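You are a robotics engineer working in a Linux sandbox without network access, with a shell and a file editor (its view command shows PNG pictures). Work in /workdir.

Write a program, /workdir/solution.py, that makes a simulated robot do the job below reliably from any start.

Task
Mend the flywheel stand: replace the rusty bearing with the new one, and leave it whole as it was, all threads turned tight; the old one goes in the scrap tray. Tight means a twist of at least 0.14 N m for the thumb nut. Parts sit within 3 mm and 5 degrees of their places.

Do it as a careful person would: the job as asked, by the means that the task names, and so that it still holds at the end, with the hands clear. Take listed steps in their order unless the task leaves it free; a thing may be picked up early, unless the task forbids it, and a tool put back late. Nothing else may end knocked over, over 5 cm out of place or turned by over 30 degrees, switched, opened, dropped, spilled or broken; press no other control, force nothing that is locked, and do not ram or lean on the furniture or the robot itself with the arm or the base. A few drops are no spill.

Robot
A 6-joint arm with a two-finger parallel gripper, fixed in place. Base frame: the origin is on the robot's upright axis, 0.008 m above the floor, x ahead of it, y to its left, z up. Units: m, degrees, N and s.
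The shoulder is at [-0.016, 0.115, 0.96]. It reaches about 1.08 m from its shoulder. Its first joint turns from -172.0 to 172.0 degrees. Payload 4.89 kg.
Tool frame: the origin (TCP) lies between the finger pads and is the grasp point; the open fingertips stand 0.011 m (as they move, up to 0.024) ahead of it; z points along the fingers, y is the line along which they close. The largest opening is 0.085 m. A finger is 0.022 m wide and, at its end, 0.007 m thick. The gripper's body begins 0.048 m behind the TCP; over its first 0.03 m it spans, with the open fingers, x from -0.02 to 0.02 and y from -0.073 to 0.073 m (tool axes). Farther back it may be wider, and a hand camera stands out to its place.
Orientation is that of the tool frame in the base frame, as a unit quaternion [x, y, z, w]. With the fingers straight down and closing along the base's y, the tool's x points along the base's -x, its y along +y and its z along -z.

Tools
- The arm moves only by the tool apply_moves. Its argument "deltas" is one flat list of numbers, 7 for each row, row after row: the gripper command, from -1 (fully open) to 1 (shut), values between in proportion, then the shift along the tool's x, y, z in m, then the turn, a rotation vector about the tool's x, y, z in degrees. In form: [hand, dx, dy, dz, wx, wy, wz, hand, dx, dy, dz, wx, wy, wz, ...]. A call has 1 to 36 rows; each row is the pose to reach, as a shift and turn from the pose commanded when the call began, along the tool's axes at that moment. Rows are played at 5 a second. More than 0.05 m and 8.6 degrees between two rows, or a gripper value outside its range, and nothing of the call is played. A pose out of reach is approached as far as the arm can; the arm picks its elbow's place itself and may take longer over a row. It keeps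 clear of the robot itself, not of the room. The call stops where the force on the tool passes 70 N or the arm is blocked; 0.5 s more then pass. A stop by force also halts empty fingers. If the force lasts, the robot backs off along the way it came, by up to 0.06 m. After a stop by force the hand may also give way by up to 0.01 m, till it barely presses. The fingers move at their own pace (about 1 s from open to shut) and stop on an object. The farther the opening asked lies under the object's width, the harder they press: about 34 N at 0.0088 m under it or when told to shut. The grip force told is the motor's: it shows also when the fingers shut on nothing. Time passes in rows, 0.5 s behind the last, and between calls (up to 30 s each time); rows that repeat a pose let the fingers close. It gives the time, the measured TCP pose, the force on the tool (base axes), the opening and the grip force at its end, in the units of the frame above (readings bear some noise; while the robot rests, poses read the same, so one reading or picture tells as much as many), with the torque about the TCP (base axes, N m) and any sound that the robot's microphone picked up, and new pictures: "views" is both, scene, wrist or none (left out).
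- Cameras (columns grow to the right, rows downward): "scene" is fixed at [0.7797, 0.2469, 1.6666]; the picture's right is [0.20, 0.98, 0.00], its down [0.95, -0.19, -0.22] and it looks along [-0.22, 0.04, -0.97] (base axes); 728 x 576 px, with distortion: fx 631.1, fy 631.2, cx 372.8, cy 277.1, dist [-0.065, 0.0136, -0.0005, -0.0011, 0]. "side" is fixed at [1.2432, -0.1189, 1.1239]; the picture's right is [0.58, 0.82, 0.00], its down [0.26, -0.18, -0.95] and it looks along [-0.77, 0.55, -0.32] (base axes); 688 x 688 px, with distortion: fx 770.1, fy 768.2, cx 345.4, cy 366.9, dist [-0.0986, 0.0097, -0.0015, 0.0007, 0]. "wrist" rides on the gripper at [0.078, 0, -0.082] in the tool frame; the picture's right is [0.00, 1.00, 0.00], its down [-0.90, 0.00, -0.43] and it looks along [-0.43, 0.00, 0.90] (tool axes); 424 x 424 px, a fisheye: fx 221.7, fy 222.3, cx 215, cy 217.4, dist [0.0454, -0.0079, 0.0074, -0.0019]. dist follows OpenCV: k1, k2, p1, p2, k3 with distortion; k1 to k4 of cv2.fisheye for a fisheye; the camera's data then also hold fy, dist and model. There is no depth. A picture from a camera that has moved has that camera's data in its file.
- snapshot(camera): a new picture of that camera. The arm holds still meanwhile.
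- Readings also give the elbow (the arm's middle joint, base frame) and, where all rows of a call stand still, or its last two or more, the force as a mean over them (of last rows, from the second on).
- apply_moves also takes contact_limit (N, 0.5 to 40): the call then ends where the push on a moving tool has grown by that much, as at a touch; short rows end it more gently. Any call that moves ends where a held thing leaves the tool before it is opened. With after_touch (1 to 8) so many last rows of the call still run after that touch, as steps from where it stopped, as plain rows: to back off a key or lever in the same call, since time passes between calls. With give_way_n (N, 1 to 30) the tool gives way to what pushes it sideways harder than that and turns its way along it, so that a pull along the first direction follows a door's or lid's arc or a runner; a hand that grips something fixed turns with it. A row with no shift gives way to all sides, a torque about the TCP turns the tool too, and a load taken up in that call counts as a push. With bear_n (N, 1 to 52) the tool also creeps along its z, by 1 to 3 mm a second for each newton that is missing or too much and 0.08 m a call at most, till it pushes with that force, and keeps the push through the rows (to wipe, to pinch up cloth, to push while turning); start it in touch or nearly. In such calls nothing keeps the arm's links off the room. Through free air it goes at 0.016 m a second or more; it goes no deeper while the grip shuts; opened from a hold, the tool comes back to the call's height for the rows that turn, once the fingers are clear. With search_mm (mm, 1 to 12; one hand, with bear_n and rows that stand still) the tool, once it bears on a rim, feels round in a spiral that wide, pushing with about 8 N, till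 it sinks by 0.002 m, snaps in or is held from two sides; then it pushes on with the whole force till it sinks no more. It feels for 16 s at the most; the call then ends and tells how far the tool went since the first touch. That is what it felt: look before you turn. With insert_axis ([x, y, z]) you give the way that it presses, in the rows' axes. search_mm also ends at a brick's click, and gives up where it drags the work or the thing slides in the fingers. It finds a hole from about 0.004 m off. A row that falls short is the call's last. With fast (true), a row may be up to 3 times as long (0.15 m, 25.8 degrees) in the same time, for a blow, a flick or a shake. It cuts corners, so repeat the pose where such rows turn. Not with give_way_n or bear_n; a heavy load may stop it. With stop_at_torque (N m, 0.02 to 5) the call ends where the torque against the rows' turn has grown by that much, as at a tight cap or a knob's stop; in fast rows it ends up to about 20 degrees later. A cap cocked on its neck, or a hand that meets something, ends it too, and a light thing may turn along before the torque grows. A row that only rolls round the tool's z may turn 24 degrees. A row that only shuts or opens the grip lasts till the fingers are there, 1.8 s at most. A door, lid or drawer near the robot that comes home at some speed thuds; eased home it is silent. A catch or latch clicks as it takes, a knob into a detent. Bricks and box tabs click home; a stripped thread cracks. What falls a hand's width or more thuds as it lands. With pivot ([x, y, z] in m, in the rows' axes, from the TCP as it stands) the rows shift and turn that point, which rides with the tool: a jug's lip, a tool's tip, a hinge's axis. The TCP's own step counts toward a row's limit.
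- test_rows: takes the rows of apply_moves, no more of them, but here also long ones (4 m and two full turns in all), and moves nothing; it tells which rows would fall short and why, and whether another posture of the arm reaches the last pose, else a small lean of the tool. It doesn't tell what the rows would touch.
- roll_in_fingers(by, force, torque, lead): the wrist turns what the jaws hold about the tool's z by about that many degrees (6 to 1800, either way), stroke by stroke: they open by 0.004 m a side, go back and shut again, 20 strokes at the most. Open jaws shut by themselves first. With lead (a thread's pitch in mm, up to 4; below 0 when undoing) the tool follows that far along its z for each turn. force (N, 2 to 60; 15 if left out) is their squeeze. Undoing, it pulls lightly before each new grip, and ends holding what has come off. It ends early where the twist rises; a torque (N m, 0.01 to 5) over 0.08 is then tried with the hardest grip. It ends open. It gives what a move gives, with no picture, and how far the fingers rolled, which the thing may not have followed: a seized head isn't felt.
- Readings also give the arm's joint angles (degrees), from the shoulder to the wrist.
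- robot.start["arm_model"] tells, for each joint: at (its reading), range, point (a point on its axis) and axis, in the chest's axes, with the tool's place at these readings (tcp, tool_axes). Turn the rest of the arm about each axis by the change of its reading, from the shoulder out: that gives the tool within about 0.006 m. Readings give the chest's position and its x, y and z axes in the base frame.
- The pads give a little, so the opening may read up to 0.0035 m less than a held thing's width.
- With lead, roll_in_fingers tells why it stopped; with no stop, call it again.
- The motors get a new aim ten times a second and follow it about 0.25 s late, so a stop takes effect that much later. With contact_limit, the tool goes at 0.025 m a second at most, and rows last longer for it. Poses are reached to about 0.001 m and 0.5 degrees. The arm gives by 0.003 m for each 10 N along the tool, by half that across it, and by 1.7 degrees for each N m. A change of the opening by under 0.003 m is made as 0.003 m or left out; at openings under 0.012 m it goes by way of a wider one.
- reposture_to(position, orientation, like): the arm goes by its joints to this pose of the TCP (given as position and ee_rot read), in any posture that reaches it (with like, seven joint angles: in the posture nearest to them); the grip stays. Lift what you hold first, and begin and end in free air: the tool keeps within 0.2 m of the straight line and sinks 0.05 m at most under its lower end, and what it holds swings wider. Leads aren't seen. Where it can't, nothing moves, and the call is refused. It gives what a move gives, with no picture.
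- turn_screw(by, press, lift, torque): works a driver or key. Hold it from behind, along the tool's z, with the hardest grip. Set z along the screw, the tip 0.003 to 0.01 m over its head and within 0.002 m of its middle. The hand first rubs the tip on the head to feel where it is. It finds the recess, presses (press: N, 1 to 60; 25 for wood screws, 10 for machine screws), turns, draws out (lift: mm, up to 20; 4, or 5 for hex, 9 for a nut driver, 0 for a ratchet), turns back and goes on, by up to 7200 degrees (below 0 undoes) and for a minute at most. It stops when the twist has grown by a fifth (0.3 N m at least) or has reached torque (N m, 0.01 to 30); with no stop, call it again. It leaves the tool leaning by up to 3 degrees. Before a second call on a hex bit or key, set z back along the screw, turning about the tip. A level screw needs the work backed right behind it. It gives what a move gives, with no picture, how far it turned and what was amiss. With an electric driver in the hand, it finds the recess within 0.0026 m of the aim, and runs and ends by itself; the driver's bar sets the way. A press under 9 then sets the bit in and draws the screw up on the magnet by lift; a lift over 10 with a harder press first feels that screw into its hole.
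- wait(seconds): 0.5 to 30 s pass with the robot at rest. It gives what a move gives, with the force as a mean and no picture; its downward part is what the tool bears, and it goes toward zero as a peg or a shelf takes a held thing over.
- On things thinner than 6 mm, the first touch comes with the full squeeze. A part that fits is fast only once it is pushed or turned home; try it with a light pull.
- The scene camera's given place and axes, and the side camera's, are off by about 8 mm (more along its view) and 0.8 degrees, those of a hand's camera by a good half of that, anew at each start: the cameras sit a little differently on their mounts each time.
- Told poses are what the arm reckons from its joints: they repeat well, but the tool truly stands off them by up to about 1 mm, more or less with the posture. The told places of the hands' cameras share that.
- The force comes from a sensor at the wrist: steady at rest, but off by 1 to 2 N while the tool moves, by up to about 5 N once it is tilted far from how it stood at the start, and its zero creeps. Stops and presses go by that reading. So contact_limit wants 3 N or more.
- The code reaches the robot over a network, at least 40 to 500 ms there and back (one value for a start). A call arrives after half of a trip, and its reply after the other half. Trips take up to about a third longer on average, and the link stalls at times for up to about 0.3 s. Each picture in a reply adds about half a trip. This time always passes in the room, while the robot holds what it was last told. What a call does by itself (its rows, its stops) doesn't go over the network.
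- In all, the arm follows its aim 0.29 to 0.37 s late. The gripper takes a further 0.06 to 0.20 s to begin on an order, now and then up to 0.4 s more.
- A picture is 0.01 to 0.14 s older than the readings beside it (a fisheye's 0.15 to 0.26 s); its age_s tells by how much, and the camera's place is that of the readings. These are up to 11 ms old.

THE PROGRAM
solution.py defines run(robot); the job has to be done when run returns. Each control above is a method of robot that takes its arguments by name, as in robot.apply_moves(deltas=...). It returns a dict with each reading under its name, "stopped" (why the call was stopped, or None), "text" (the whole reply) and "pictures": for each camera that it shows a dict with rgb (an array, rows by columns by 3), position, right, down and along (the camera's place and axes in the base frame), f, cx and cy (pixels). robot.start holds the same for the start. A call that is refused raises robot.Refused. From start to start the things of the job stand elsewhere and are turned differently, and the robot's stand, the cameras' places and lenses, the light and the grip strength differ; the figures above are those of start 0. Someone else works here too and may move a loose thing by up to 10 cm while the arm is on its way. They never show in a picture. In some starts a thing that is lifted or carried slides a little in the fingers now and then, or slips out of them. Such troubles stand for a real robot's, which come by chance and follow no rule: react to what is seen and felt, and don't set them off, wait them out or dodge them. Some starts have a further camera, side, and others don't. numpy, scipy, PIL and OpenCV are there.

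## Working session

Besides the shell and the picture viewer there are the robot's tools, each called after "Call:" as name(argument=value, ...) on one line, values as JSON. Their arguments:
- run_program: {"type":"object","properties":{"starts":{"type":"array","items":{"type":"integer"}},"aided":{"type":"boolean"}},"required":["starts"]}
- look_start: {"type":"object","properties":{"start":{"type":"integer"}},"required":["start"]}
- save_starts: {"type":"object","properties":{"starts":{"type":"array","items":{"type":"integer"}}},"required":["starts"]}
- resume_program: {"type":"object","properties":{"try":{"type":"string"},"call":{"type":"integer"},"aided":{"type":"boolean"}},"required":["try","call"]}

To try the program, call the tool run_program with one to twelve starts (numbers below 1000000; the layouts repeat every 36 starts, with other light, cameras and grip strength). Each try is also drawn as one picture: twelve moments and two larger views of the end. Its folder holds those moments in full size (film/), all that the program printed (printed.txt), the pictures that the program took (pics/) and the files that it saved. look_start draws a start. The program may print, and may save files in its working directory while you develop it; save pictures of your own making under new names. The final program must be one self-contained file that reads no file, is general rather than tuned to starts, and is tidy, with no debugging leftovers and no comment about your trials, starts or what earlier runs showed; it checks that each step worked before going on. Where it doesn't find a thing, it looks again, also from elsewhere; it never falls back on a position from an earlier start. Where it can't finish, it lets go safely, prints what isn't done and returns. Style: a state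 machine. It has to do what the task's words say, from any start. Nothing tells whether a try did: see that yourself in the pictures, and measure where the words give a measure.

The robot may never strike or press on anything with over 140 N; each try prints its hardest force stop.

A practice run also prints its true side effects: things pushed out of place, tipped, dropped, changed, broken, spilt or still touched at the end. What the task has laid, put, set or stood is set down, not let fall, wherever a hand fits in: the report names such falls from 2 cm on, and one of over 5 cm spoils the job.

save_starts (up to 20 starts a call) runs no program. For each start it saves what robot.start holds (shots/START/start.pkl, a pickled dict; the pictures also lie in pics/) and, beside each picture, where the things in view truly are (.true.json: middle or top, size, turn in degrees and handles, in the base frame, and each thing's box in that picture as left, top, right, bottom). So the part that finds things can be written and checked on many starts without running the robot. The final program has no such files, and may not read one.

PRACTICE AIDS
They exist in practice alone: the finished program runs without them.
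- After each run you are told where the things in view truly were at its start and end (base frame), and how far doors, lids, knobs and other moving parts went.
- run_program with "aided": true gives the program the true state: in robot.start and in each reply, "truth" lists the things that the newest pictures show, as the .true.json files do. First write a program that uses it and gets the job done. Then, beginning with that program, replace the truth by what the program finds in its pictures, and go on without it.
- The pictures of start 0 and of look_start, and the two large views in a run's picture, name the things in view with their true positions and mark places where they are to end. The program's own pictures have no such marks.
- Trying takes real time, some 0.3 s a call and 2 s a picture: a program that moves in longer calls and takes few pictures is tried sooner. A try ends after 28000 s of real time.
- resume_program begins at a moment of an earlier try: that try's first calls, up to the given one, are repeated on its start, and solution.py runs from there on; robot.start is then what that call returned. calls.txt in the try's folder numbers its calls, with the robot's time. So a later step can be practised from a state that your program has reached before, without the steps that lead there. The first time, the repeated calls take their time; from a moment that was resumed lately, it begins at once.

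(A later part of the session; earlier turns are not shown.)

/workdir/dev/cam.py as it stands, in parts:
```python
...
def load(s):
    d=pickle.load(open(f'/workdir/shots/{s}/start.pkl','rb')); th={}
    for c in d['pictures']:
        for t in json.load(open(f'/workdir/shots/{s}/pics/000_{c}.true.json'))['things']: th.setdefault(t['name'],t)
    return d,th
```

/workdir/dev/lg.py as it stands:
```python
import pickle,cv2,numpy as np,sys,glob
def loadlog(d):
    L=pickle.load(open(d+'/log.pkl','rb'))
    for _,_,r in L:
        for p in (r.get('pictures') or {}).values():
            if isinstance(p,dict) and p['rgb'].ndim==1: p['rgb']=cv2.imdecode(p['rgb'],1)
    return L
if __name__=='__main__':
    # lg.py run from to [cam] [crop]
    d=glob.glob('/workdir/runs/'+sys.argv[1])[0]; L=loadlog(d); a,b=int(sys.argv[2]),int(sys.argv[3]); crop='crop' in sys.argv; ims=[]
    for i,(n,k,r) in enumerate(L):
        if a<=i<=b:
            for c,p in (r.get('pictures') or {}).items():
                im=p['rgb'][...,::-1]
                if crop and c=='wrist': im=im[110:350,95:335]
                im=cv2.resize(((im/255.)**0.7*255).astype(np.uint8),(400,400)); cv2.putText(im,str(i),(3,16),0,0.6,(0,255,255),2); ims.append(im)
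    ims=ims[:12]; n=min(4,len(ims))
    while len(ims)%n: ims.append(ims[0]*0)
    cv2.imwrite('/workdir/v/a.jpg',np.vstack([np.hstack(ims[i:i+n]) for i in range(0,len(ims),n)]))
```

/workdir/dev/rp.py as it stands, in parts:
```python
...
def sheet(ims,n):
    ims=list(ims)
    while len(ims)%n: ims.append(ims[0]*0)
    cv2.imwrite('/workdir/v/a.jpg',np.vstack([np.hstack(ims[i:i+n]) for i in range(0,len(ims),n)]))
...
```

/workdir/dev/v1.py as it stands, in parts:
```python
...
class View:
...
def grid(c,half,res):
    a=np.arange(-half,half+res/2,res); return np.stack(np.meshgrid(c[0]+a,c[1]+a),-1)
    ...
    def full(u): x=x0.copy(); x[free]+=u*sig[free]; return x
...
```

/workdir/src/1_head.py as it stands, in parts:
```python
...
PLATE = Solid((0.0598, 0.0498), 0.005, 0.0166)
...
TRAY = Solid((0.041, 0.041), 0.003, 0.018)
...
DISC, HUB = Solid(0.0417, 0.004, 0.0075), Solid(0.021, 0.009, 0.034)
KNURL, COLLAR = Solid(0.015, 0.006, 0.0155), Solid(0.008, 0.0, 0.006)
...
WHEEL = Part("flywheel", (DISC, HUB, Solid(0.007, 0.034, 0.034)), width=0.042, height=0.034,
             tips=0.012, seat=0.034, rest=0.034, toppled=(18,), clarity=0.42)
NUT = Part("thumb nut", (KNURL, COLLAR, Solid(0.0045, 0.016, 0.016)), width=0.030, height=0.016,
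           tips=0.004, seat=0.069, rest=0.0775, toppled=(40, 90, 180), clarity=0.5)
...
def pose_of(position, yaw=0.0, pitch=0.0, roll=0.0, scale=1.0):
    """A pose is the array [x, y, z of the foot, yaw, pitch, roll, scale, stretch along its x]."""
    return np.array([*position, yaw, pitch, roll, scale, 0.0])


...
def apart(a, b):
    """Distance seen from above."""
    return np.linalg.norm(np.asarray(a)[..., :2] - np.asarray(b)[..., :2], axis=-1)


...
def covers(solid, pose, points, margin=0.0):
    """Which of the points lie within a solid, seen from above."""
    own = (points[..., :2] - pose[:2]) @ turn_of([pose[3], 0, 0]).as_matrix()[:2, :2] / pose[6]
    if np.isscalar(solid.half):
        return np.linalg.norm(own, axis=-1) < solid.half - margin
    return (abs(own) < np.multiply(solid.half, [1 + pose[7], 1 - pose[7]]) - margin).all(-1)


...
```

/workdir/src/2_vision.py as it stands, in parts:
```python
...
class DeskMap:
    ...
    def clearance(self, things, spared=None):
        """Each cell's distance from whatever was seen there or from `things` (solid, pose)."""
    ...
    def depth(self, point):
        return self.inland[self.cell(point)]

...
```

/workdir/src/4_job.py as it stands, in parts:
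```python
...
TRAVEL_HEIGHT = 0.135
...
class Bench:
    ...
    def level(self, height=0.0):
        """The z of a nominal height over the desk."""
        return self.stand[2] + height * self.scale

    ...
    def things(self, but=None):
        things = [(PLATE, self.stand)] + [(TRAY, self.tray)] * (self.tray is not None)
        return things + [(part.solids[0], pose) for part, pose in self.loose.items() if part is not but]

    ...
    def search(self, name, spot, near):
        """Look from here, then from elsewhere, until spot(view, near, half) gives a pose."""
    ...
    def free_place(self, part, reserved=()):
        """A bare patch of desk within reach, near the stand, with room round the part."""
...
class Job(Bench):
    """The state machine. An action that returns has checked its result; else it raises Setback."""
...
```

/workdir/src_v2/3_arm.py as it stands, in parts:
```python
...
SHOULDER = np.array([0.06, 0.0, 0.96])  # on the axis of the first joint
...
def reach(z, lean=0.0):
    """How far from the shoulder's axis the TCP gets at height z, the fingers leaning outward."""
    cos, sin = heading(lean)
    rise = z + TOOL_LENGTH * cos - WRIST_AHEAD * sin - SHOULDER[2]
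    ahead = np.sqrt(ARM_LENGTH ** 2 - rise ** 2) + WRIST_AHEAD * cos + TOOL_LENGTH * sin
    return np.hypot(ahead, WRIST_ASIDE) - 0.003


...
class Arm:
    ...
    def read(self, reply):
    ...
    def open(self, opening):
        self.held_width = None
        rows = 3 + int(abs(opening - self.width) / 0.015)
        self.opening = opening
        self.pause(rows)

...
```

```bash
cd /workdir && cat dev/hook.py; cat dev/ev.sh dev/sh.sh; cat dev/ed.py; cat dev/rp.py; cat dev/pick.py; ls runs | tail -15
```

```text
# ======== development hook ========
import pickle as _pk, time as _tm, traceback as _tb, os as _os
np.set_printoptions(precision=4, suppress=True, linewidth=200)
class _Rec:
    def __init__(s, robot):
        s.r=robot; s.start=robot.start; s.Refused=robot.Refused; s.log=[('start',{},robot.start)]; s.truth={}; s.f=open('dev.txt','w'); s.n=0; s.eat(robot.start); s.t0=_tm.time()
    def say(s,*a): print(*a,file=s.f,flush=True)
    def eat(s,rep):
        for t in rep.get('truth') or []:
            o=s.truth.get(t['name']); s.truth[t['name']]=t
            if o and 'centre' in t and t['name'] in ('flywheel stand base','scrap tray') and apart(t['centre'],o['centre'])>0.0015: s.say('!! moved',t['name'],o['centre'],t['centre'],o['yaw'],t['yaw'])
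    def __getattr__(s,name):
        def call(**k):
            try: rep=getattr(s.r,name)(**k)
            except s.Refused as e: s.say('!! refused',name,e); raise
            s.n+=1; s.log.append((name,k,rep)); s.eat(rep); d=k.get('deltas'); o={a:b for a,b in k.items() if a!='deltas'}
            if 'position' in rep:
                e=(Rotation.from_quat(rep['ee_rot'])*TURN_OVER).as_euler('ZYX',degrees=True).round(1)
                s.say(' ',s.n,'t%.0f'%rep['clock'],'mv%d'%(len(d)//7) if d else name,o or '',(np.array(rep['position'])*1000).round(1),e,'j6',rep['joint angles'][-1],'F',rep.get('mean force',rep['force']),'Tz',rep['torque'][2],'w%.1f'%(rep['gripper_width']*1000),rep['grasp_force'],rep.get('fingers rolled',''),(rep['stopped'] or '').replace('the force on the tool changed by as much as was asked','TOUCH').split('; the commanded')[0][:110])
                if rep.get('heard'): s.say('!! heard',rep['heard'])
            else: s.say(' ',s.n,name,o)
            return rep
        return call
_N={'flywheel':'brass flywheel'}
def _tr(rec,name):
    t=rec.truth.get(_N.get(name,name))
    return None if t is None else (np.array([*t['centre'][:2],t['foot_top_z'][0]]),t['yaw'],t['tilt'])
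def _err(rec,name,pose):
    t=_tr(rec,name)
    return '' if t is None else 'ERR %s mm true yaw %s tilt %s'%(((pose[:3]-t[0])*1000).round(1),t[1],t[2])
def _wrap(cls,name,after):
    f=getattr(cls,name)
    def g(self,*a,**k):
        r=f(self,*a,**k); after(self,r,*a,**k); return r
    setattr(cls,name,g)
_wrap(Bench,'locate_stand',lambda j,r,*a,**k:j.robot.say('# stand',j.stand,_err(j.robot,'flywheel stand base',j.stand)))
_wrap(Bench,'locate',lambda j,r,p,*a,**k:p in j.loose and j.robot.say('# locate',p.name,j.loose[p],r,_err(j.robot,p.name,j.loose[p])))
for _n in ('remember_hold','check_hold'): _wrap(Bench,_n,lambda j,r,*a,**k:j.robot.say('# held',j.hold.part.name,(j.hold.offset*1000).round(1),'pitch %.1f'%j.hold.pitch,_last[-1] if len(_last)>1 else '',_err(j.robot,j.hold.part.name,j.held_pose())))
_conf=Bench.confirm
def _c(j,n,sol,pose):
    try: _conf(j,n,sol,pose)
    finally: j.robot.say('# again',n,'q %.2f'%_last[0].quality,((_last[0].pose-pose)[:3]*1000).round(1))
Bench.confirm=_c
_fs=face_shift
def face_shift(a,b):
    r=_fs(a,b); _last.append(r); return r
_wrap(Arm,'wring',lambda j,r,*a,**k:j.robot.say('# wring %.1f -> %.2f'%(a[1],r)))
_wrap(Bench,'feel',lambda j,r,*a,**k:j.robot.say('# feel %.1f'%(r*1000)))
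_wrap(Bench,'spot_tray',lambda j,r,*a,**k:r is not None and j.robot.say('# tray',r,(0.082*r[6]*np.array([1+r[7],1-r[7]])-0.006).round(3),j.robot.truth.get('scrap')))
0 and _wrap(Bench,'locate_tray',lambda j,r,*a,**k:j.robot.say('# tray',j.tray,(0.082*j.tray[6]*np.array([1+j.tray[7],1-j.tray[7]])-0.006).round(3),'q %.2f'%_last[0].quality,j.robot.truth.get('scrap')))
_last=[None]; _fit=fit
def fit(*a,**k):
    _last[0]=_fit(*a,**k); return _last[0]
_step=Job.step
def _s(self,name):
    r=self.robot; r.say('==',name,'call',r.n,'real %.0f'%(_tm.time()-r.t0))
    d={k:v for k,v in self.__dict__.items() if k not in('robot','arm','STATES')}; _pk.dump((name,_enc(d),{k:v for k,v in self.arm.__dict__.items() if k in('mount','opening','held_width')}),open('state%d.pkl'%r.n,'wb'))
    return _step(self,name)
Job.step=_s
_P={p.name:p for p in (OLD,NEW,WHEEL,NUT)}
def _enc(o):
    if isinstance(o,Part): return '@'+o.name
    if isinstance(o,Hold): return {'@hold':[_enc(x) for x in o]}
    if isinstance(o,DeskMap): return {'@map':{k:(v.astype(np.float32) if v.dtype==float else v) for k,v in o.__dict__.items()}}
    if isinstance(o,Counter): return o
    if isinstance(o,dict): return {_enc(k):_enc(v) for k,v in o.items()}
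    if isinstance(o,list): return [_enc(x) for x in o]
    return o
def _dec(o):
    if isinstance(o,str) and o[:1]=='@': return _P[o[1:]]
    if isinstance(o,Counter): return o
    if isinstance(o,dict):
        if '@hold' in o: return Hold(*_dec(o['@hold']))
        if '@map' in o: m=DeskMap.__new__(DeskMap); m.__dict__.update(o['@map']); return m
        return {_dec(k):_dec(v) for k,v in o.items()}
    if isinstance(o,list): return [_dec(x) for x in o]
    return o
import builtins as _b, zlib as _z
_open=open
class _Z:
    def __init__(s,n): s.n=n
    def write(s,b): s.b=getattr(s,'b',b'')+bytes(b); _open(s.n,'wb').write(_z.compress(s.b,1))
def run(robot):
    rec=_Rec(robot)
    globals()['print']=lambda *a,**k:(_b.print(*a,**k),'file' in k or rec.say('!!',*a))
    job=Job(rec)
    try:
        if RESUME:
            name,d,a=_pk.load(open(RESUME,'rb')); job.__dict__.update(_dec(d)); job.arm.__dict__.update(a); job.setbacks=Counter(); rec.n=int(RESUME.split('state')[-1][:-4])
            rec.start=dict(rec.start,pictures={'scene':0,'wrist':0})
            job.STATES={name:Job.STATES[name],**Job.STATES}
        EXTRA(job,rec)
    except Exception: print(_tb.format_exc()[-900:])
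    finally:
        try: rec.snapshot(camera='wrist')
        except Exception: pass
        for n in ('flywheel stand base','new bearing','brass flywheel','thumb nut','rusty bearing','scrap tray'): rec.say('# end',n,_tr(rec,n))
        rec.say('# real %.0f'%(_tm.time()-rec.t0),'mount',job.arm.mount)
        for _,_,r in rec.log:
            for p in (r.get('pictures') or {}).values():
                if isinstance(p,dict) and p['rgb'].ndim==3: p['rgb']=cv2.imencode('.png',np.asarray(p['rgb']))[1].ravel()
        _pk.dump(rec.log,open('log.pkl','wb'))
def EXTRA(job,rec): job.run()
#!/bin/bash
# ev.sh run [from to] : events only
/workdir/dev/sh.sh $1 ${2:-0} ${3:-9999} 260 | grep "^#\|^!!\|^==\|TOUCH\|roll\|left the" | grep -v "# held\|# stand\|# end\|# tray\|# real" | sed -E "s/ j6 .* Tz [-0-9.]+//; s/\{'by.*\}//; s/ real [0-9]+//; s/ None / /" | cut -c1-130
#!/bin/bash
# sh.sh run from to : compact log lines between two call numbers
awk -v a=$2 -v b=$3 '/^  [0-9]/{n=$1} n>=a&&n<=b' /workdir/runs/$1/dev.txt | sed -E "s/ t[0-9]+ / /; s/\{'contact_limit': ([0-9.]+)\}/cl\1/; s/\{'views': 'wrist'\}/LOOK/; s/stopped in row/r/; s/ +/ /g; s/, /,/g" | cut -c1-${4:-140}
import glob
def sub(a,b,n=1):
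    hits=[f for f in sorted(glob.glob('/workdir/src/*.py'))+['/workdir/dev/hook.py'] if a in open(f).read()]
    assert len(hits)==1,(hits,a); s=open(hits[0]).read(); assert n==0 or s.count(a)==n,(s.count(a),a); open(hits[0],'w').write(s.replace(a,b))
def span(a,b,new):
    hits=[f for f in sorted(glob.glob('/workdir/src/*.py')) if a in open(f).read()]
    assert len(hits)==1,(hits,a); s=open(hits[0]).read(); assert s.count(a)==1,a; i=s.index(a); j=s.index(b,i+1); open(hits[0],'w').write(s[:i]+new+s[j:])
import sys,glob,re,pickle,time; sys.path.insert(0,'/workdir/dev')
from lg import loadlog
exec(''.join(open(f).read() for f in sorted(glob.glob('/workdir/src/*.py')))+open('/workdir/dev/hook.py').read())
np.set_printoptions(precision=1,suppress=True,linewidth=170)
class Fake:
    def __init__(s,r): s.start=r
    def apply_moves(s,**k): return s.start
def arm_at(r,m):
    a=Arm(Fake(r)); a.mount=m; return a
def last_state(d):
    f=max(glob.glob(d+'/state*.pkl'),key=lambda f:int(f.split('state')[-1][:-4])); n,j,a=pickle.load(open(f,'rb')); return _dec(j),a
def events(d,tag):
    n=0
    for l in open(d+'/dev.txt'):
        if re.match(r'  \d+ ',l): n=int(l.split()[0])
        elif l.startswith(tag): yield n,l
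def part_in(l): return [p for p in (OLD,NEW,WHEEL,NUT) if p.name in l][0]
def true_pose(r,part,s):
    for t in r.get('truth') or []:
        if t['name']==_N.get(part.name,part.name): return pose_of([*t['centre'][:2],t['centre'][2]-part.height*s/2],scale=s),t['tilt']
    return None,None
def overlay(v,solids,pose,half=50,out=400,label=''):
    c=v.project(place(pose,np.array([0,0,solids[-1].high/2]))).round().astype(int); k=out/(2*half)
    im=cv2.warpAffine(v.rgb[...,::-1],np.array([[k,0,-k*(c[0]-half)],[0,k,-k*(c[1]-half)]],float),(out,out),flags=cv2.INTER_CUBIC); im=((im.clip(0,255)/255)**0.6*255).astype(np.uint8)
    for p in v.project(place(pose,silhouette(v,solids,pose)[0])):
        cv2.circle(im,tuple(np.rint((p-c+half)*k).astype(int)),1,(0,255,0) if v.shows(p[None,None])[0,0] else (255,0,0),-1)
    cv2.putText(im,label,(3,14),0,0.5,(0,255,255),1); return im
def sheet(ims,n):
    ims=list(ims)
    while len(ims)%n: ims.append(ims[0]*0)
    cv2.imwrite('/workdir/v/a.jpg',np.vstack([np.hstack(ims[i:i+n]) for i in range(0,len(ims),n)]))
PARTS=_P; dec=_dec; NAMES=_N
# pick.py run i j k ... : those pictures of a log (index = call - offset)
import sys; from lg import *
d=glob.glob('/workdir/runs/'+sys.argv[1])[0]; L=pickle.load(open(d+'/log.pkl','rb')); ims=[]
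for i in map(int,sys.argv[2:]):
    while not (L[i][2].get('pictures') or {}).get('wrist'): i+=1
    im=cv2.imdecode(L[i][2]['pictures']['wrist']['rgb'],1)[60:360,65:365,::-1]
    im=cv2.resize(((im/255.)**0.7*255).astype(np.uint8),(400,400)); cv2.putText(im,str(i),(3,16),0,0.6,(0,255,255),2); ims.append(im)
n=min(3,len(ims))
while len(ims)%n: ims.append(ims[0]*0)
cv2.imwrite('/workdir/v/a.jpg',np.vstack([np.hstack(ims[i:i+n]) for i in range(0,len(ims),n)]))
026_start22
027_start22
028_start22
029_start11
029_start18
029_start21
029_start27
029_start28
029_start29
029_start3
029_start31
029_start32
029_start33
029_start34
029_start35
```

```bash
cd /workdir && dev/ev.sh 029_start3 | cut -c1-200 | head -70; ls runs/029_start3 | head -60 | tr '\n' ' '; cat dev/sum.py
```

```text
== find the stand call 0
== measure the stand call 1
 19 mv29 cl4.0 [596. 623.2 829.8] [39.3 0.2 0.2] w54.4 0.0 r 19: TOUCH
# feel 36.0
 27 mv11 cl4.0 [596.1 623.3 875.2] [39.7 0.2 0.3] w16.4 0.0 r 10: TOUCH
# feel 85.1
== survey the desk call 28
== take off the nut call 36
 43 mv12 cl4.0 [596.2 623.1 875.3] [39.8 0.1 0.3] w16.4 0.1 r 11: TOUCH
# feel 85.2
 50 roll_in_fingers  [596.6 622.8 866.2] [-170.8 -0.2 0.1] w42.5 0.1 -870.0 
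 51 roll_in_fingers  [596.3 622.9 869. ] [-171.1 0.2 0.7] w42.5 0.1 -720.0 
 52 roll_in_fingers  [595.8 622.8 871.2] [-170.9 0.3 0. ] w42.5 0.1 -720.0 
 53 roll_in_fingers  [595.8 622.8 877.3] [-171.1 0.4 -0.1] w28.8 33.7 -180.0 it has come off its thread and is still held
== park the nut call 55
 60 mv17 cl4.0 [752.4 573.2 797.9] [31.3 0.1 -0.2] w28.8 33.9 r 16: TOUCH
== survey again call 62
== take off the flywheel call 69
 76 mv12 cl4.0 [595.8 622.8 859.1] [39.6 -0.3 0. ] w16.0 0.1 r 11: TOUCH
# feel 68.3
== park the flywheel call 84
 88 mv17 cl4.0 [320.4 779.1 803.4] [61.8 -0.4 0. ] w40.0 33.5 r 16: TOUCH
== measure the tray call 90
== pull the old bearing call 92
 99 mv25 cl4.0 [596.8 622.5 834. ] [40. 0.3 -0. ] w16.4 0.2 r 24: TOUCH
# feel 42.1
== scrap the old bearing call 107
# again scrap tray q 0.88 [-0.4 0.3 0.3]
 112 mv17 cl4.0 [456.8 732.6 798.1] [-31. 0.4 0. ] w30.4 33.4 r 17: TOUCH
== check the scrap call 114
== fetch the new bearing call 117
# locate new bearing [0.7576 0.488 0.7694 0. 0. 0. 0.9637 0. ] ERR [-0.4 0. 0.4] mm true yaw -179.0 tilt 0
# again new bearing q 0.87 [ 0.2 0.5 -0.1]
== put on the bearing call 133
 134 mv5 [757. 487.9 903.9] [25.5 -0.1 -0.1] w19.3 0.0 r 5: the held thing left the tool
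!! put on the bearing: a part slipped out of the fingers
== fetch the new bearing call 134
# locate new bearing [0.7592 0.4849 0.7694 0. 0. 0. 0.9637 0. ] ERR [ 0.2 -0.1 0.4] mm true yaw 178.0 tilt 0
# again new bearing q 0.79 [0.1 0.5 0.1]
== put on the bearing call 150
 152 mv8 [595.9 623. 904.2] [39.8 0.5 0. ] w18.4 0.0 r 8: the held thing left the tool
!! put on the bearing: a part slipped out of the fingers
== fetch the new bearing call 152
# locate new bearing [0.5765 0.73 0.7694 0. 0. 0. 0.9637 0. ] ERR [ 0.5 -0. 0.4] mm true yaw -75.0 tilt 180
# again new bearing q 0.26 [-0.1 -0.2 -0.1]
!! fetch the new bearing: the new bearing is no longer where it was
== fetch the new bearing call 172
# locate new bearing [0.5766 0.73 0.7694 0. 0. 0. 0.9642 0. ] ERR [ 0.6 -0. 0.4] mm true yaw -75.0 tilt 180
# again new bearing q 0.26 [ 0.2 -0. -0.1]
!! fetch the new bearing: the new bearing is no longer where it was
== fetch the new bearing call 186
# locate new bearing [0.5763 0.7299 0.7694 0. 0. 0. 0.9639 0. ] ERR [ 0.3 -0.1 0.4] mm true yaw -75.0 tilt 180
# again new bearing q 0.32 [ 0.2 0. -0.2]
!! fetch the new bearing: the new bearing is no longer where it was
== fetch the new bearing call 200
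# locate new bearing [ 0.5739 0.7323 0.7789 -24.4362 40. 0. 0.9159 0. ] ERR [-2.1 2.3 9.9] mm true yaw -75.0 tilt 180
 212 mv14 cl8 [580. 730.8 842.2] [155.7 0.4 0.2] w43.6 0.0 r 14: TOUCH
!! fetch the new bearing: a move was stopped (r 14: the force on the tool changed by as much as was asked; the commanded pose now 
== fetch the new bearing call 212
# locate new bearing [0.5768 0.7295 0.7694 0. 0. 0. 0.9616 0. ] ERR [ 0.8 -0.5 0.4] mm true yaw -75.0 tilt 180
# again new bearing q 0.43 [-0.1 0. -0.4]
== put on the bearing call 230
!! put on the bearing: the new bearing has slid in the fingers
== fetch the new bearing call 234
 237 mv17 cl4.0 [682.4 510.6 794.2] [30. 0.1 0. ] w30.4 34.0 r 17: TOUCH
# locate new bearing [0.6812 0.5099 0.7694 0. 0. 0. 0.9627 0. ] ERR [ 0.2 -0.1 0.4] mm true yaw 39.0 tilt 180
# again new bearing q 0.06 [0.2 0.1 0.1]
!! fetch the new bearing: the new bearing is no longer where it was
== fetch the new bearing call 252
# locate new bearing [0.7697 0.4928 0.7694 0. 0. 0. 0.9643 0. ] ERR [-0.3 -0.2 0.4] mm true yaw 42.0 tilt 180
calls.txt dev.txt film film.png log.pkl pics printed.txt solution.py state0.pkl state1.pkl state107.pkl state114.pkl state117.pkl state133.pkl state134.pkl state150.pkl state152.pkl state172.pkl state186.pkl state200.pkl state212.pkl state230.pkl state234.pkl state252.pkl state276.pkl state28.pkl state286.pkl state309.pkl state326.pkl state328.pkl state36.pkl state412.pkl state501.pkl state55.pkl state585.pkl state62.pkl state674.pkl state69.pkl state771.pkl state835.pkl state84.pkl state90.pkl state92.pkl state924.pkl # sum.py glob : what happened in runs, judged by the logged truth
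import sys,glob,pickle,re,numpy as np
for d in sorted(glob.glob('/workdir/runs/'+sys.argv[1]),key=lambda d:(d.split('_')[0],int(d.split('start')[-1]))):
    L=pickle.load(open(d+'/log.pkl','rb')); T={}; T0={}; ev=[]; seen={}
    for i,(n,k,r) in enumerate(L):
        for t in r.get('truth') or []:
            if t['name'] not in ('flywheel stand base','new bearing','brass flywheel','thumb nut','rusty bearing','scrap tray'): continue
            o=T.get(t['name']); T0.setdefault(t['name'],t)
            if o and np.hypot(*(np.array(t['centre'])-o['centre'])[:2])>0.004 and not any(x[2].get('grasp_force',0)>10 and np.hypot(*(np.array(x[2]['position'])-o['centre'])[:2])<0.03 for x in L[seen[t['name']]:i+1]):
                ev.append('%s moved %s @%d-%d'%(t['name'],((np.array(t['centre'])-o['centre'])*1000).round(),seen[t['name']],i))
            T[t['name']]=t; seen[t['name']]=i
    s=''
    if 'flywheel stand base' in T:
        b=np.array(T['flywheel stand base']['centre'])
        for n in ('new bearing','brass flywheel','thumb nut'):
            if n in T: s+=' %s%s/%s'%(n.split()[1][0],((np.array(T[n]['centre'])-b)*1000).round().astype(int),T[n]['tilt'])
        s+=' yaw%+.0f'%((T['brass flywheel']['yaw']-T['flywheel stand base']['yaw']+180)%360-180)+' nut%+.0f'%((T['thumb nut']['yaw']-T['flywheel stand base']['yaw']+180)%360-180)
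        if 'rusty bearing' in T and 'scrap tray' in T: s+=' old%s'%((np.array(T['rusty bearing']['centre'])-T['scrap tray']['centre'])*1000).round().astype(int)
    txt=open(d+'/dev.txt').read()
    print(d.split('/')[-1],'DONE' if '!! Done' in txt else 'FAIL',re.sub(r'\[ +','[',re.sub(' +',' ',s)),'search%d'%txt.count('search_mm'),'minq',min(re.findall(r'# again .* q (\S+)',txt),default=''),*ev[:3],*re.findall(r'!! heard (.*)',txt))
```

```bash
cd /workdir && dev/sh.sh 029_start3 305 345 170; tail -8 runs/029_start3/dev.txt | cut -c1-200; cat runs/029_start3/printed.txt | cut -c1-160 | head -40
```

```text
 305 mv2 [595.6 623.6 839.7] [39.6 -0.1 -0.1] j6 0.4 F [-1.1,-2.8,13.5] Tz 0.01 w16.0 0.1 
 306 mv2 [595.4 623.3 835.8] [39.6 -0.1 -0.1] j6 0.4 F [-1.7,-2.6,13.5] Tz 0.03 w16.0 0.0 
 307 mv2 [595.4 623.5 833.9] [39.6 -0.2 -0.2] j6 0.4 F [-2.8,-3.9,17.2] Tz 0.03 w16.0 0.1 
 308 mv2 [595.4 623.6 833.9] [39.6 -0.2 -0.1] j6 0.4 F [-4.1,-5.0,24.5] Tz 0.02 w16.4 1.2 
 309 mv9 [595.3 623.5 860.2] [39.6 -0. -0.3] j6 0.4 F [1.3,-0.2,-1.2] Tz -0.01 w16.0 0.0 
== fetch the flywheel call 309 real 775
 310 mv4 [595.4 623.6 903.7] [39.6 -0. -0.3] j6 0.4 F [1.1,0.1,-0.9] Tz 0.02 w16.0 0.0 
 311 mv7 [595.4 623.6 903.7] [39.6 -0. -0.3] j6 0.4 F [0.87,-0.04,-0.94] Tz 0.0 w85.1 0.0 
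 312 mv11 [266.3 805.4 926.1] [66.5 -0.1 -0.2] j6 -0.1 F [1.1,-0.8,-0.4] Tz 0.0 w85.1 0.1 
 313 mv2 LOOK [266.6 805.2 926. ] [66.4 -0.1 -0.1] j6 -0.1 F [0.94,-1.02,-0.37] Tz 0.0 w85.1 0.1 
 314 mv4 [374.1 750.9 923.5] [58.2 -0.1 0.2] j6 -0.4 F [1.3,-0.1,-1.2] Tz 0.01 w85.1 0.1 
 315 mv2 LOOK [373.6 751.4 923.8] [58.2 -0.1 -0.1] j6 -0.3 F [0.63,-0.08,-1.01] Tz 0.01 w85.1 0.0 
 316 mv2 [320.8 779.4 905.1] [61.8 0.1 -0.1] j6 0.2 F [0.9,-0.1,-0.6] Tz -0.01 w85.1 0.1 
 317 mv2 LOOK [320.7 779.3 905. ] [61.8 0. 0. ] j6 0.2 F [0.78,-0.3,-0.73] Tz 0.0 w85.1 0.1 
# locate flywheel [0.32 0.7786 0.7694 0. 0. 0. 0.9604 0. ] None ERR [-0. -0.4 -0.6] mm true yaw -3.0 tilt 0
 318 mv1 [319.6 778.6 904.3] [61.8 -0.1 -0.1] j6 0.2 F [0.6,-0.3,-0.5] Tz 0.01 w85.1 0.1 
 319 mv5 [319.6 778.6 904.2] [61.8 -0.1 -0.1] j6 0.2 F [0.68,-0.28,-0.51] Tz 0.02 w53.3 0.0 
 320 mv13 cl8 [319.7 778.8 839.7] [61.8 0. 0. ] j6 0.2 F [0.3,-0.1,-0.8] Tz 0.01 w53.3 0.1 
 321 mv2 cl8 [319.5 778.9 834.4] [61.8 -0.1 -0.1] j6 0.2 F [0.7,-0.3,-0.2] Tz 0.01 w53.3 0.1 
 322 mv2 cl8 [319.7 779. 829. ] [61.8 0. 0. ] j6 0.2 F [0.9,-0.8,-0.6] Tz 0.0 w53.3 0.1 
 323 mv2 LOOK [319.7 779. 829.2] [61.8 -0.1 -0.1] j6 0.2 F [0.87,-0.76,-0.67] Tz 0.0 w53.3 0.0 
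# again flywheel q 0.76 [ 0.4 1. -1.2]
 324 mv9 cl5 [319.8 778.7 802.7] [61.8 0. 0. ] j6 0.2 F [0.7,-0.8,-0.2] Tz 0.02 w53.3 0.1 
 325 mv6 [319.7 778.7 802.8] [61.8 0. 0. ] j6 0.2 F [0.52,-0.81,0.17] Tz -0.03 w40.0 33.7 
 326 mv2 LOOK [319.7 778.7 802.8] [61.8 0. 0. ] j6 0.2 F [0.52,-0.97,0.24] Tz -0.01 w40.0 34.1 
# held flywheel [ 0.1 -0. -33.4] pitch -0.0 -0.0005 ERR [-0.3 -0.2 0.4] mm true yaw -3.0 tilt 0
== put on the flywheel call 326 real 796
 327 mv5 [319.9 778.3 904.5] [61.8 0. 0. ] j6 0.2 F [0.7,-0.2,-5.8] Tz 0.0 w40.0 33.5 
!! moved scrap tray [0.457,0.731,0.778] [0.494,0.728,0.778] -31.0 -18.0
 328 mv10 [475.8 691.3 905. ] [49.5 -0.1 0.2] j6 -0.3 F [1.2,-0.4,-0.6] Tz 0.02 w28.4 0.3 r 6: the held thing left the tool
!! put on the flywheel: a part slipped out of the fingers
== fetch the flywheel call 328 real 800
 329 mv6 [475.8 691.3 904.8] [49.5 -0. 0.1] j6 -0.2 F [1.4,-0.18,-0.13] Tz -0.01 w85.1 0.1 
 330 mv11 [430.2 730. 924.7] [-26.5 0. 0.1] j6 80.2 F [1.0,-0.5,-1.3] Tz 0.0 w85.1 0.0 
 331 mv2 LOOK [430.1 729.9 925. ] [-26.3 0. 0.1] j6 80.0 F [0.78,-0.6,-1.27] Tz 0.0 w85.1 0.0 
 332 mv4 [521.2 653.3 924.5] [-34.8 0.2 0.2] j6 79.9 F [1.3,0.2,-0.5] Tz 0.0 w85.1 0.0 
 333 mv2 LOOK [521.1 653.4 924.4] [-34.8 0.1 0.2] j6 79.9 F [1.13,0.21,-0.49] Tz 0.01 w85.1 0.1 
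 334 mv2 [476.3 690.9 904.5] [-30.5 0.1 0.1] j6 79.8 F [0.4,-0.2,0.2] Tz -0.01 w85.1 0.2 
 335 mv2 LOOK [476. 691.1 903.9] [-30.5 0.1 0.1] j6 79.9 F [0.82,-0.6,-0.03] Tz 0.0 w85.1 0.0 
 336 mv2 LOOK [476. 691.1 903.9] [-30.5 0.1 0.1] j6 79.9 F [0.76,-0.6,-0.01] Tz 0.0 w85.1 0.0 
 337 mv11 [475.8 691. 970.3] [49.4 0. 0.3] j6 -0.1 F [1.0,-0.6,-0.7] Tz -0.01 w85.1 0.1 
 338 mv2 LOOK [475.9 691. 970. ] [49.3 0. 0.3] j6 0.0 F [0.44,-0.74,-0.87] Tz 0.01 w85.1 0.1 
 339 mv11 [329.9 785.3 923.1] [-28.1 -0.5 0. ] j6 90.0 F [0.4,-0.7,-1.3] Tz 0.02 w85.1 0.1 
 340 mv2 LOOK [330.2 785.1 923.2] [-27.9 -0.4 0.1] j6 89.8 F [0.62,-0.61,-0.97] Tz 0.0 w85.1 0.1 
 341 mv4 [430.6 719.3 924.4] [-37.3 0.4 0.1] j6 90.4 F [0.9,0.6,-1.0] Tz -0.01 w85.1 0.1 
 342 mv2 LOOK [430.4 719.4 923.3] [-37.2 0.2 -0.1] j6 90.4 F [0.73,0.34,-0.51] Tz 0.02 w85.1 0.0 
 343 mv2 [379.8 752.2 904.3] [-32.4 0.2 -0.1] j6 89.8 F [0.5,-0.1,-0.6] Tz -0.02 w85.1 0.1 
 344 mv2 LOOK [380.2 751.9 904.6] [-32.4 0.3 0. ] j6 89.8 F [0.82,-0.12,-0.3] Tz -0.01 w85.1 0.1 
 345 mv2 LOOK [380.2 751.9 904.5] [-32.4 0.3 0. ] j6 89.8 F [0.84,-0.16,-0.27] Tz -0.01 w85.1 0.1 
  1017 snapshot {'camera': 'wrist'}
# end flywheel stand base (array([0.596, 0.623, 0.77 ]), -25.0, 0)
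# end new bearing (array([0.596, 0.623, 0.8  ]), 76.0, 180)
# end brass flywheel (array([0.38 , 0.752, 0.77 ]), 157.0, 180)
# end thumb nut (array([0.752, 0.573, 0.769]), 145.0, 0)
# end rusty bearing (array([0.485, 0.725, 0.773]), -88.0, 0)
# end scrap tray (array([0.494, 0.728, 0.769]), -18.0, 0)
# real 2064 mount [-0.0031 -0.004   0.0006  0.1846  0.1602  0.0282]
put on the bearing: a part slipped out of the fingers
put on the bearing: a part slipped out of the fingers
fetch the new bearing: the new bearing is no longer where it was
fetch the new bearing: the new bearing is no longer where it was
fetch the new bearing: the new bearing is no longer where it was
fetch the new bearing: a move was stopped (stopped in row 14: the force on the tool changed by as much as was asked; the commanded pose now lies on the row's li
put on the bearing: the new bearing has slid in the fingers
fetch the new bearing: the new bearing is no longer where it was
put on the flywheel: a part slipped out of the fingers
fetch the flywheel: the flywheel is nowhere to be seen
fetch the flywheel: the flywheel cannot be made out
fetch the flywheel: the flywheel is nowhere to be seen
fetch the flywheel: the flywheel cannot be made out
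fetch the flywheel: the flywheel is nowhere to be seen
fetch the flywheel: the flywheel is nowhere to be seen
fetch the flywheel: the flywheel cannot be made out
fetch the flywheel: the flywheel cannot be made out
Not done:
- fetch the flywheel
- put on the flywheel
- check the flywheel
- align the flywheel
- fetch the nut
- put on the nut
- tighten the nut
- check the nut
- check the scrap again
```

View /workdir/runs/029_start3/film.png

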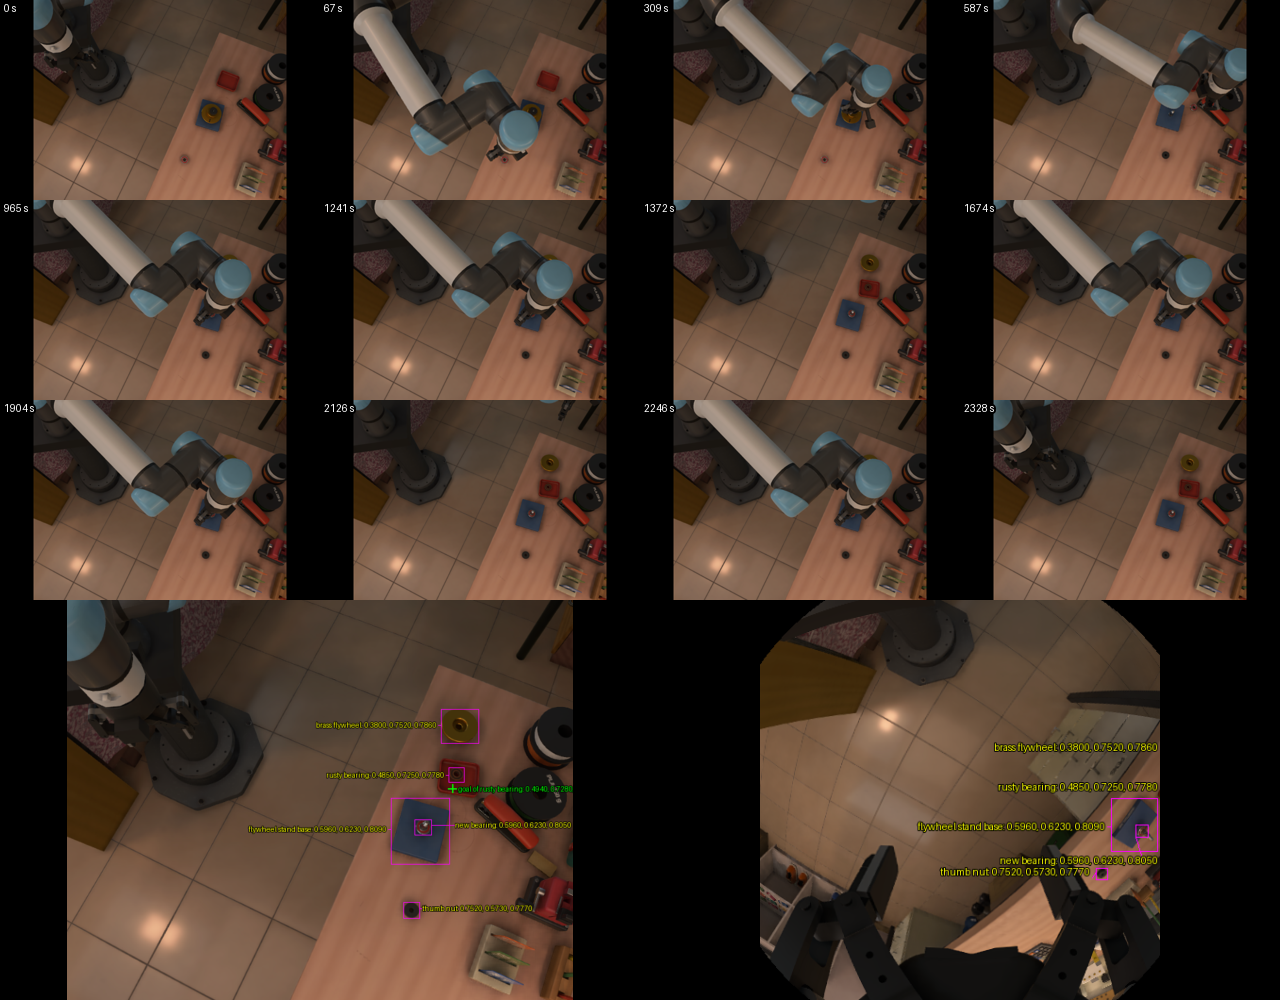

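```bash
cd /workdir && cat > dev/t20.py <<'E'
from rp import *
import os
def states(name):
    out={}
    for d in sorted(glob.glob('/workdir/runs/0[12]*')):
        if not os.path.exists(d+'/dev.txt'): continue
        m=re.search(r'== %s call (\d+)'%name,open(d+'/dev.txt').read())
        if m and os.path.exists(d+'/state%s.pkl'%m[1]): out[int(d.split('start')[-1])%36]=d+'/state%s.pkl'%m[1]
    return out
def job_of(f):
    n,d,a=pickle.load(open(f,'rb')); j=Job.__new__(Job); j.__dict__.update(dec(d)); return j
def seg(a,b,p):
    t=np.clip(np.dot(p[:2]-a[:2],b[:2]-a[:2])/apart(a,b)**2,0,1); return apart(a[:2]+t*(b[:2]-a[:2]),p)
def fp(self,part,reserved,cap,k):
    room = np.minimum(self.map.clearance([*self.things(but=part), *reserved]), self.map.inland)
    room[apart(self.map.grid, SHOULDER) > reach(self.level() + TRAVEL_HEIGHT) - 0.003] = -1
    merit = np.minimum(room, cap) - k * apart(self.map.grid, self.stand)
    best = np.unravel_index(merit.argmax(), merit.shape)
    return pose_of([*self.map.grid[best], self.level()], scale=self.scale),room[best]-part.solids[0].half*self.scale
if __name__=='__main__':
  for s,f in sorted(states('park the nut').items()):
    try: j=job_of(f); j.map.inland
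    except Exception as e: print(s,'old'); continue
    line='%2d'%s
    for cw,cn,k in ((0.085,0.06,0.07),(0.06,0.06,0.07),(0.06,0.06,0.12)):
        w,rw=fp(j,WHEEL,[],cw,k); n,rn=fp(j,NUT,[(DISC,w)],cn,k)
        line+=' | W d%3.0f r%2.0f %s N d%3.0f r%2.0f %s'%(apart(w,j.stand)*1e3,rw*1e3,'T' if seg(j.stand,w,j.tray)<0.08 else ' ',apart(n,j.stand)*1e3,rn*1e3,'T' if seg(j.stand,n,j.tray)<0.055 else ' ')
    print(line,' depth %.0f'%(j.map.depth(j.stand)*1e3))
E
cd dev && python t20.py
```

```text
 0 | W d185 r46   N d128 r46   | W d128 r21   N d139 r46   | W d128 r21   N d138 r46    depth 208
 1 | W d288 r46 T N d120 r16   | W d262 r20 T N d349 r36 T | W d262 r20 T N d120 r16    depth 87
 2 | W d264 r44   N d126 r40   | W d126 r14   N d150 r41   | W d126 r14   N d150 r41    depth 76
 3 | W d315 r42 T N d164 r42   | W d164 r17   N d140 r36   | W d164 r17   N d140 r36    depth 102
 4 | W d173 r46   N d148 r46   | W d147 r21   N d148 r46   | W d147 r21   N d148 r46    depth 179
 5 | W d253 r44   N d145 r46   | W d145 r19   N d236 r46   | W d145 r19   N d236 r46    depth 90
 6 | W d302 r46   N d164 r46   | W d164 r21   N d268 r46   | W d164 r21   N d114 r35    depth 96
 7 | W d303 r44 T N d270 r35 T | W d271 r19 T N d305 r45 T | W d271 r19 T N d305 r45 T  depth 69
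 8 | W d311 r40 T N d147 r45   | W d147 r19   N d245 r43   | W d147 r19   N d245 r43    depth 110Traceback (most recent call last):
  File "/workdir/dev/t20.py", line 26, in <module>
    w,rw=fp(j,WHEEL,[],cw,k); n,rn=fp(j,NUT,[(DISC,w)],cn,k)
         ~~^^^^^^^^^^^^^^^^^
  File "/workdir/dev/t20.py", line 15, in fp
    room = np.minimum(self.map.clearance([*self.things(but=part), *reserved]), self.map.inland)
                      ~~~~~~~~~~~~~~~~~~^^^^^^^^^^^^^^^^^^^^^^^^^^^^^^^^^^^^^
  File "<string>", line 530, in clearance
  File "<string>", line 142, in covers
IndexError: index 7 is out of bounds for axis 0 with size 7
```

```bash
cd /workdir/dev && sed -i 's/try: j=job_of(f); j.map.inland/try: j=job_of(f); j.map.inland; j.stand[7]/' t20.py && python t20.py | tail -27; cat > t21.py <<'E'
from t20 import *
ims=[]
S=states('park the nut')
for s in map(int,sys.argv[1:]):
    j=job_of(S[s]); m=j.map
    im=np.full((*m.taken.shape,3),200,np.uint8); im[m.taken]=90; im[m.inland<0]=40
    im[apart(m.grid,SHOULDER)>reach(j.level()+TRAVEL_HEIGHT)-0.003]//=2
    for sol,p in j.things(): im[covers(sol,p,m.grid)]=(255,100,0) if sol is PLATE else (0,0,255) if sol is TRAY else (255,0,255)
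    w=j.free_place(WHEEL); n=j.free_place(NUT,[(DISC,w)])
    im[covers(DISC,w,m.grid)]=(0,220,255); im[covers(KNURL,n,m.grid)]=(0,0,0)
    ims.append(cv2.resize(im[::-1],(330,330),interpolation=cv2.INTER_AREA)); cv2.putText(ims[-1],str(s),(3,16),0,0.6,(0,255,255),2)
sheet(ims,4)
E
python t21.py 1 2 3 5 6 7 8 13
```

```text
 8 | W d311 r40 T N d147 r45   | W d147 r19   N d245 r43   | W d147 r19   N d245 r43    depth 110
9 old
10 | W d164 r46   N d138 r46   | W d132 r21   N d138 r46   | W d132 r21   N d138 r46    depth 88
11 | W d200 r44   N d291 r45 T | W d155 r18   N d227 r46   | W d155 r18   N d227 r46    depth 104
12 | W d180 r45   N d144 r43   | W d134 r19   N d144 r43   | W d134 r19   N d144 r43    depth 169
13 | W d317 r42 T N d134 r33   | W d290 r20 T N d134 r33   | W d134 r 7   N d290 r46 T  depth 95
14 | W d171 r44   N d244 r45   | W d146 r19   N d226 r45   | W d146 r19   N d226 r45    depth 154
15 | W d269 r46   N d142 r42   | W d142 r17   N d224 r46   | W d142 r17   N d224 r46    depth 148
16 | W d179 r48   N d137 r47   | W d133 r21   N d137 r47   | W d133 r21   N d137 r47    depth 142
17 | W d283 r44 T N d252 r46   | W d252 r19   N d258 r45 T | W d252 r19   N d258 r45 T  depth 86
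18 | W d165 r46   N d128 r46   | W d128 r21   N d138 r46   | W d128 r21   N d138 r46    depth 89
19 | W d175 r45   N d247 r46 T | W d149 r20   N d247 r46 T | W d149 r20   N d247 r46 T  depth 174
20 | W d270 r46 T N d139 r46   | W d139 r20   N d240 r46 T | W d139 r20   N d240 r46 T  depth 107
21 | W d158 r44   N d142 r45   | W d132 r19   N d142 r45   | W d132 r19   N d142 r45    depth 77
22 | W d183 r44   N d132 r45   | W d132 r19   N d135 r46   | W d132 r19   N d134 r45    depth 196
23 | W d305 r33 T N d156 r45   | W d156 r18   N d290 r46 T | W d156 r18   N d289 r45 T  depth 100
24 | W d214 r45   N d256 r46 T | W d182 r20   N d256 r46 T | W d182 r20   N d116 r30    depth 152
25 | W d280 r46   N d259 r47 T | W d245 r21   N d259 r47 T | W d245 r21   N d135 r32    depth 109
26 | W d229 r46   N d255 r46 T | W d171 r21   N d255 r46   | W d170 r20   N d255 r46 T  depth 86
27 | W d208 r46   N d140 r42   | W d160 r21   N d182 r47   | W d160 r21   N d182 r47    depth 157
28 | W d271 r46 T N d135 r34   | W d244 r21 T N d135 r34   | W d135 r 9   N d244 r46 T  depth 98
29 | W d274 r46 T N d164 r47   | W d164 r22   N d241 r46   | W d164 r22   N d241 r46    depth 83
31 | W d178 r45   N d122 r45   | W d122 r19   N d150 r45   | W d122 r19   N d150 r45    depth 182
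32 | W d298 r45 T N d211 r32   | W d271 r20 T N d211 r32   | W d271 r20 T N d211 r32    depth 69
33 | W d178 r45   N d134 r46   | W d134 r20   N d142 r45   | W d134 r20   N d142 r45    depth 106
34 | W d182 r46   N d127 r46   | W d127 r21   N d155 r46   | W d127 r21   N d155 r46    depth 76
35 | W d152 r47   N d149 r46   | W d123 r21   N d143 r46   | W d123 r21   N d143 r46    depth 202
```

View /workdir/v/a.jpg

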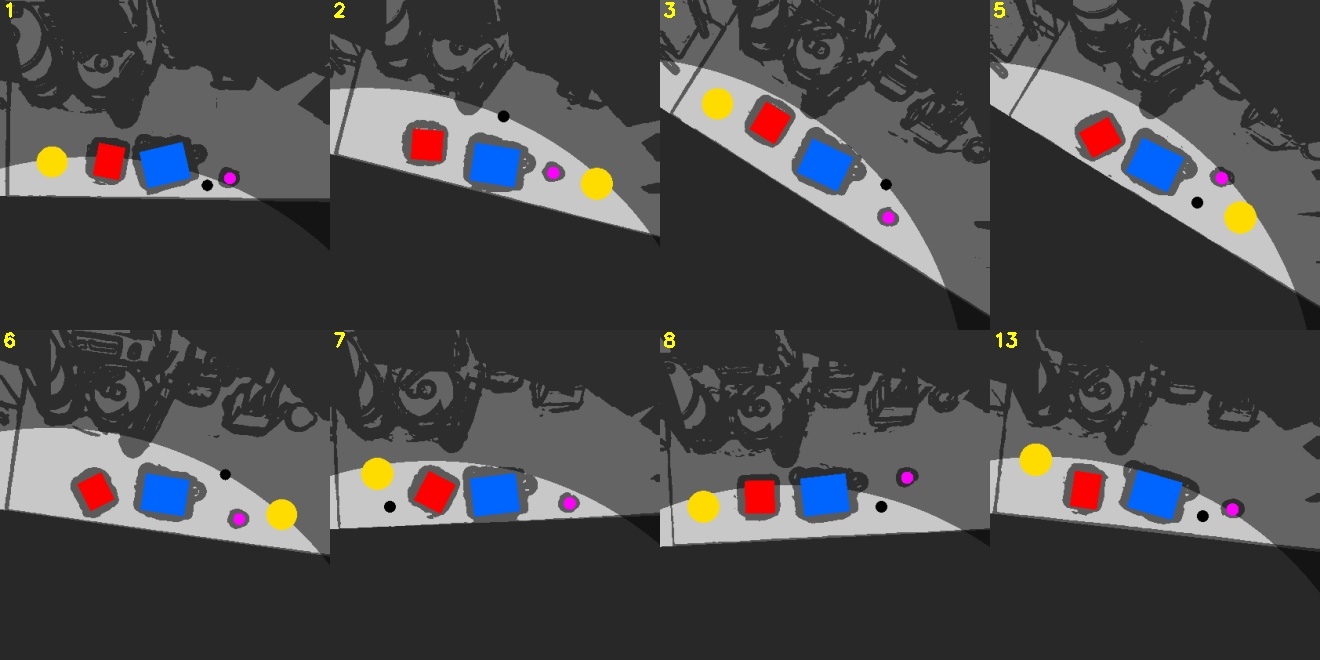

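```bash
cd /workdir && for d in runs/0[12]*; do [ -f $d/dev.txt ] || continue; grep -q "== find the stand call 0" $d/dev.txt || continue; n=$(grep -c "slipped\|has slid" $d/dev.txt); echo -n "$(basename $d) "; [ $n -gt 0 ] && { echo; grep "slipped\|has slid\|Done\|Not done" $d/dev.txt | sed 's/a part slipped out of the fingers/SLIP/; s/the [a-z ]* has slid in the fingers/slid/; s/!! //' | cut -c1-40 | tr '\n' ';'; echo; }; done | cut -c1-900
```

```text
012_start9 014_start0 014_start1 014_start14 014_start16 
take off the flywheel: SLIP;park the flywheel: SLIP;Done.;
014_start23 014_start8 016_start10 016_start2 016_start4 016_start5 016_start6 016_start7 017_start11 017_start12 017_start13 
put on the flywheel: slid;Done: the new bearing is in, the nut is ;
017_start15 
put on the bearing: SLIP;Done: the new bearing is in, the nut is ;
017_start17 017_start19 017_start20 017_start22 017_start23 017_start24 
pull the old bearing: SLIP;put on the flywheel: SLIP;Done: the new bearing is in, the nut is ;
017_start25 017_start26 
put on the nut: slid;Done: the new bearing is in, the nut is ;
029_start11 029_start18 029_start21 029_start27 029_start28 029_start29 029_start3 
put on the bearing: SLIP;put on the bearing: SLIP;put on the bearing: slid;put on the flywheel: SLIP;Not done:;
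029_start31 029_start32 
put on the flywheel: slid;Done: the new bearing is in, the nut is ;
029_start33 029_start34 
take off the flywheel: SLIP;pull the old bearing: SLIP;Done: the new bearing is in, the nut is ;
029_start35 
```

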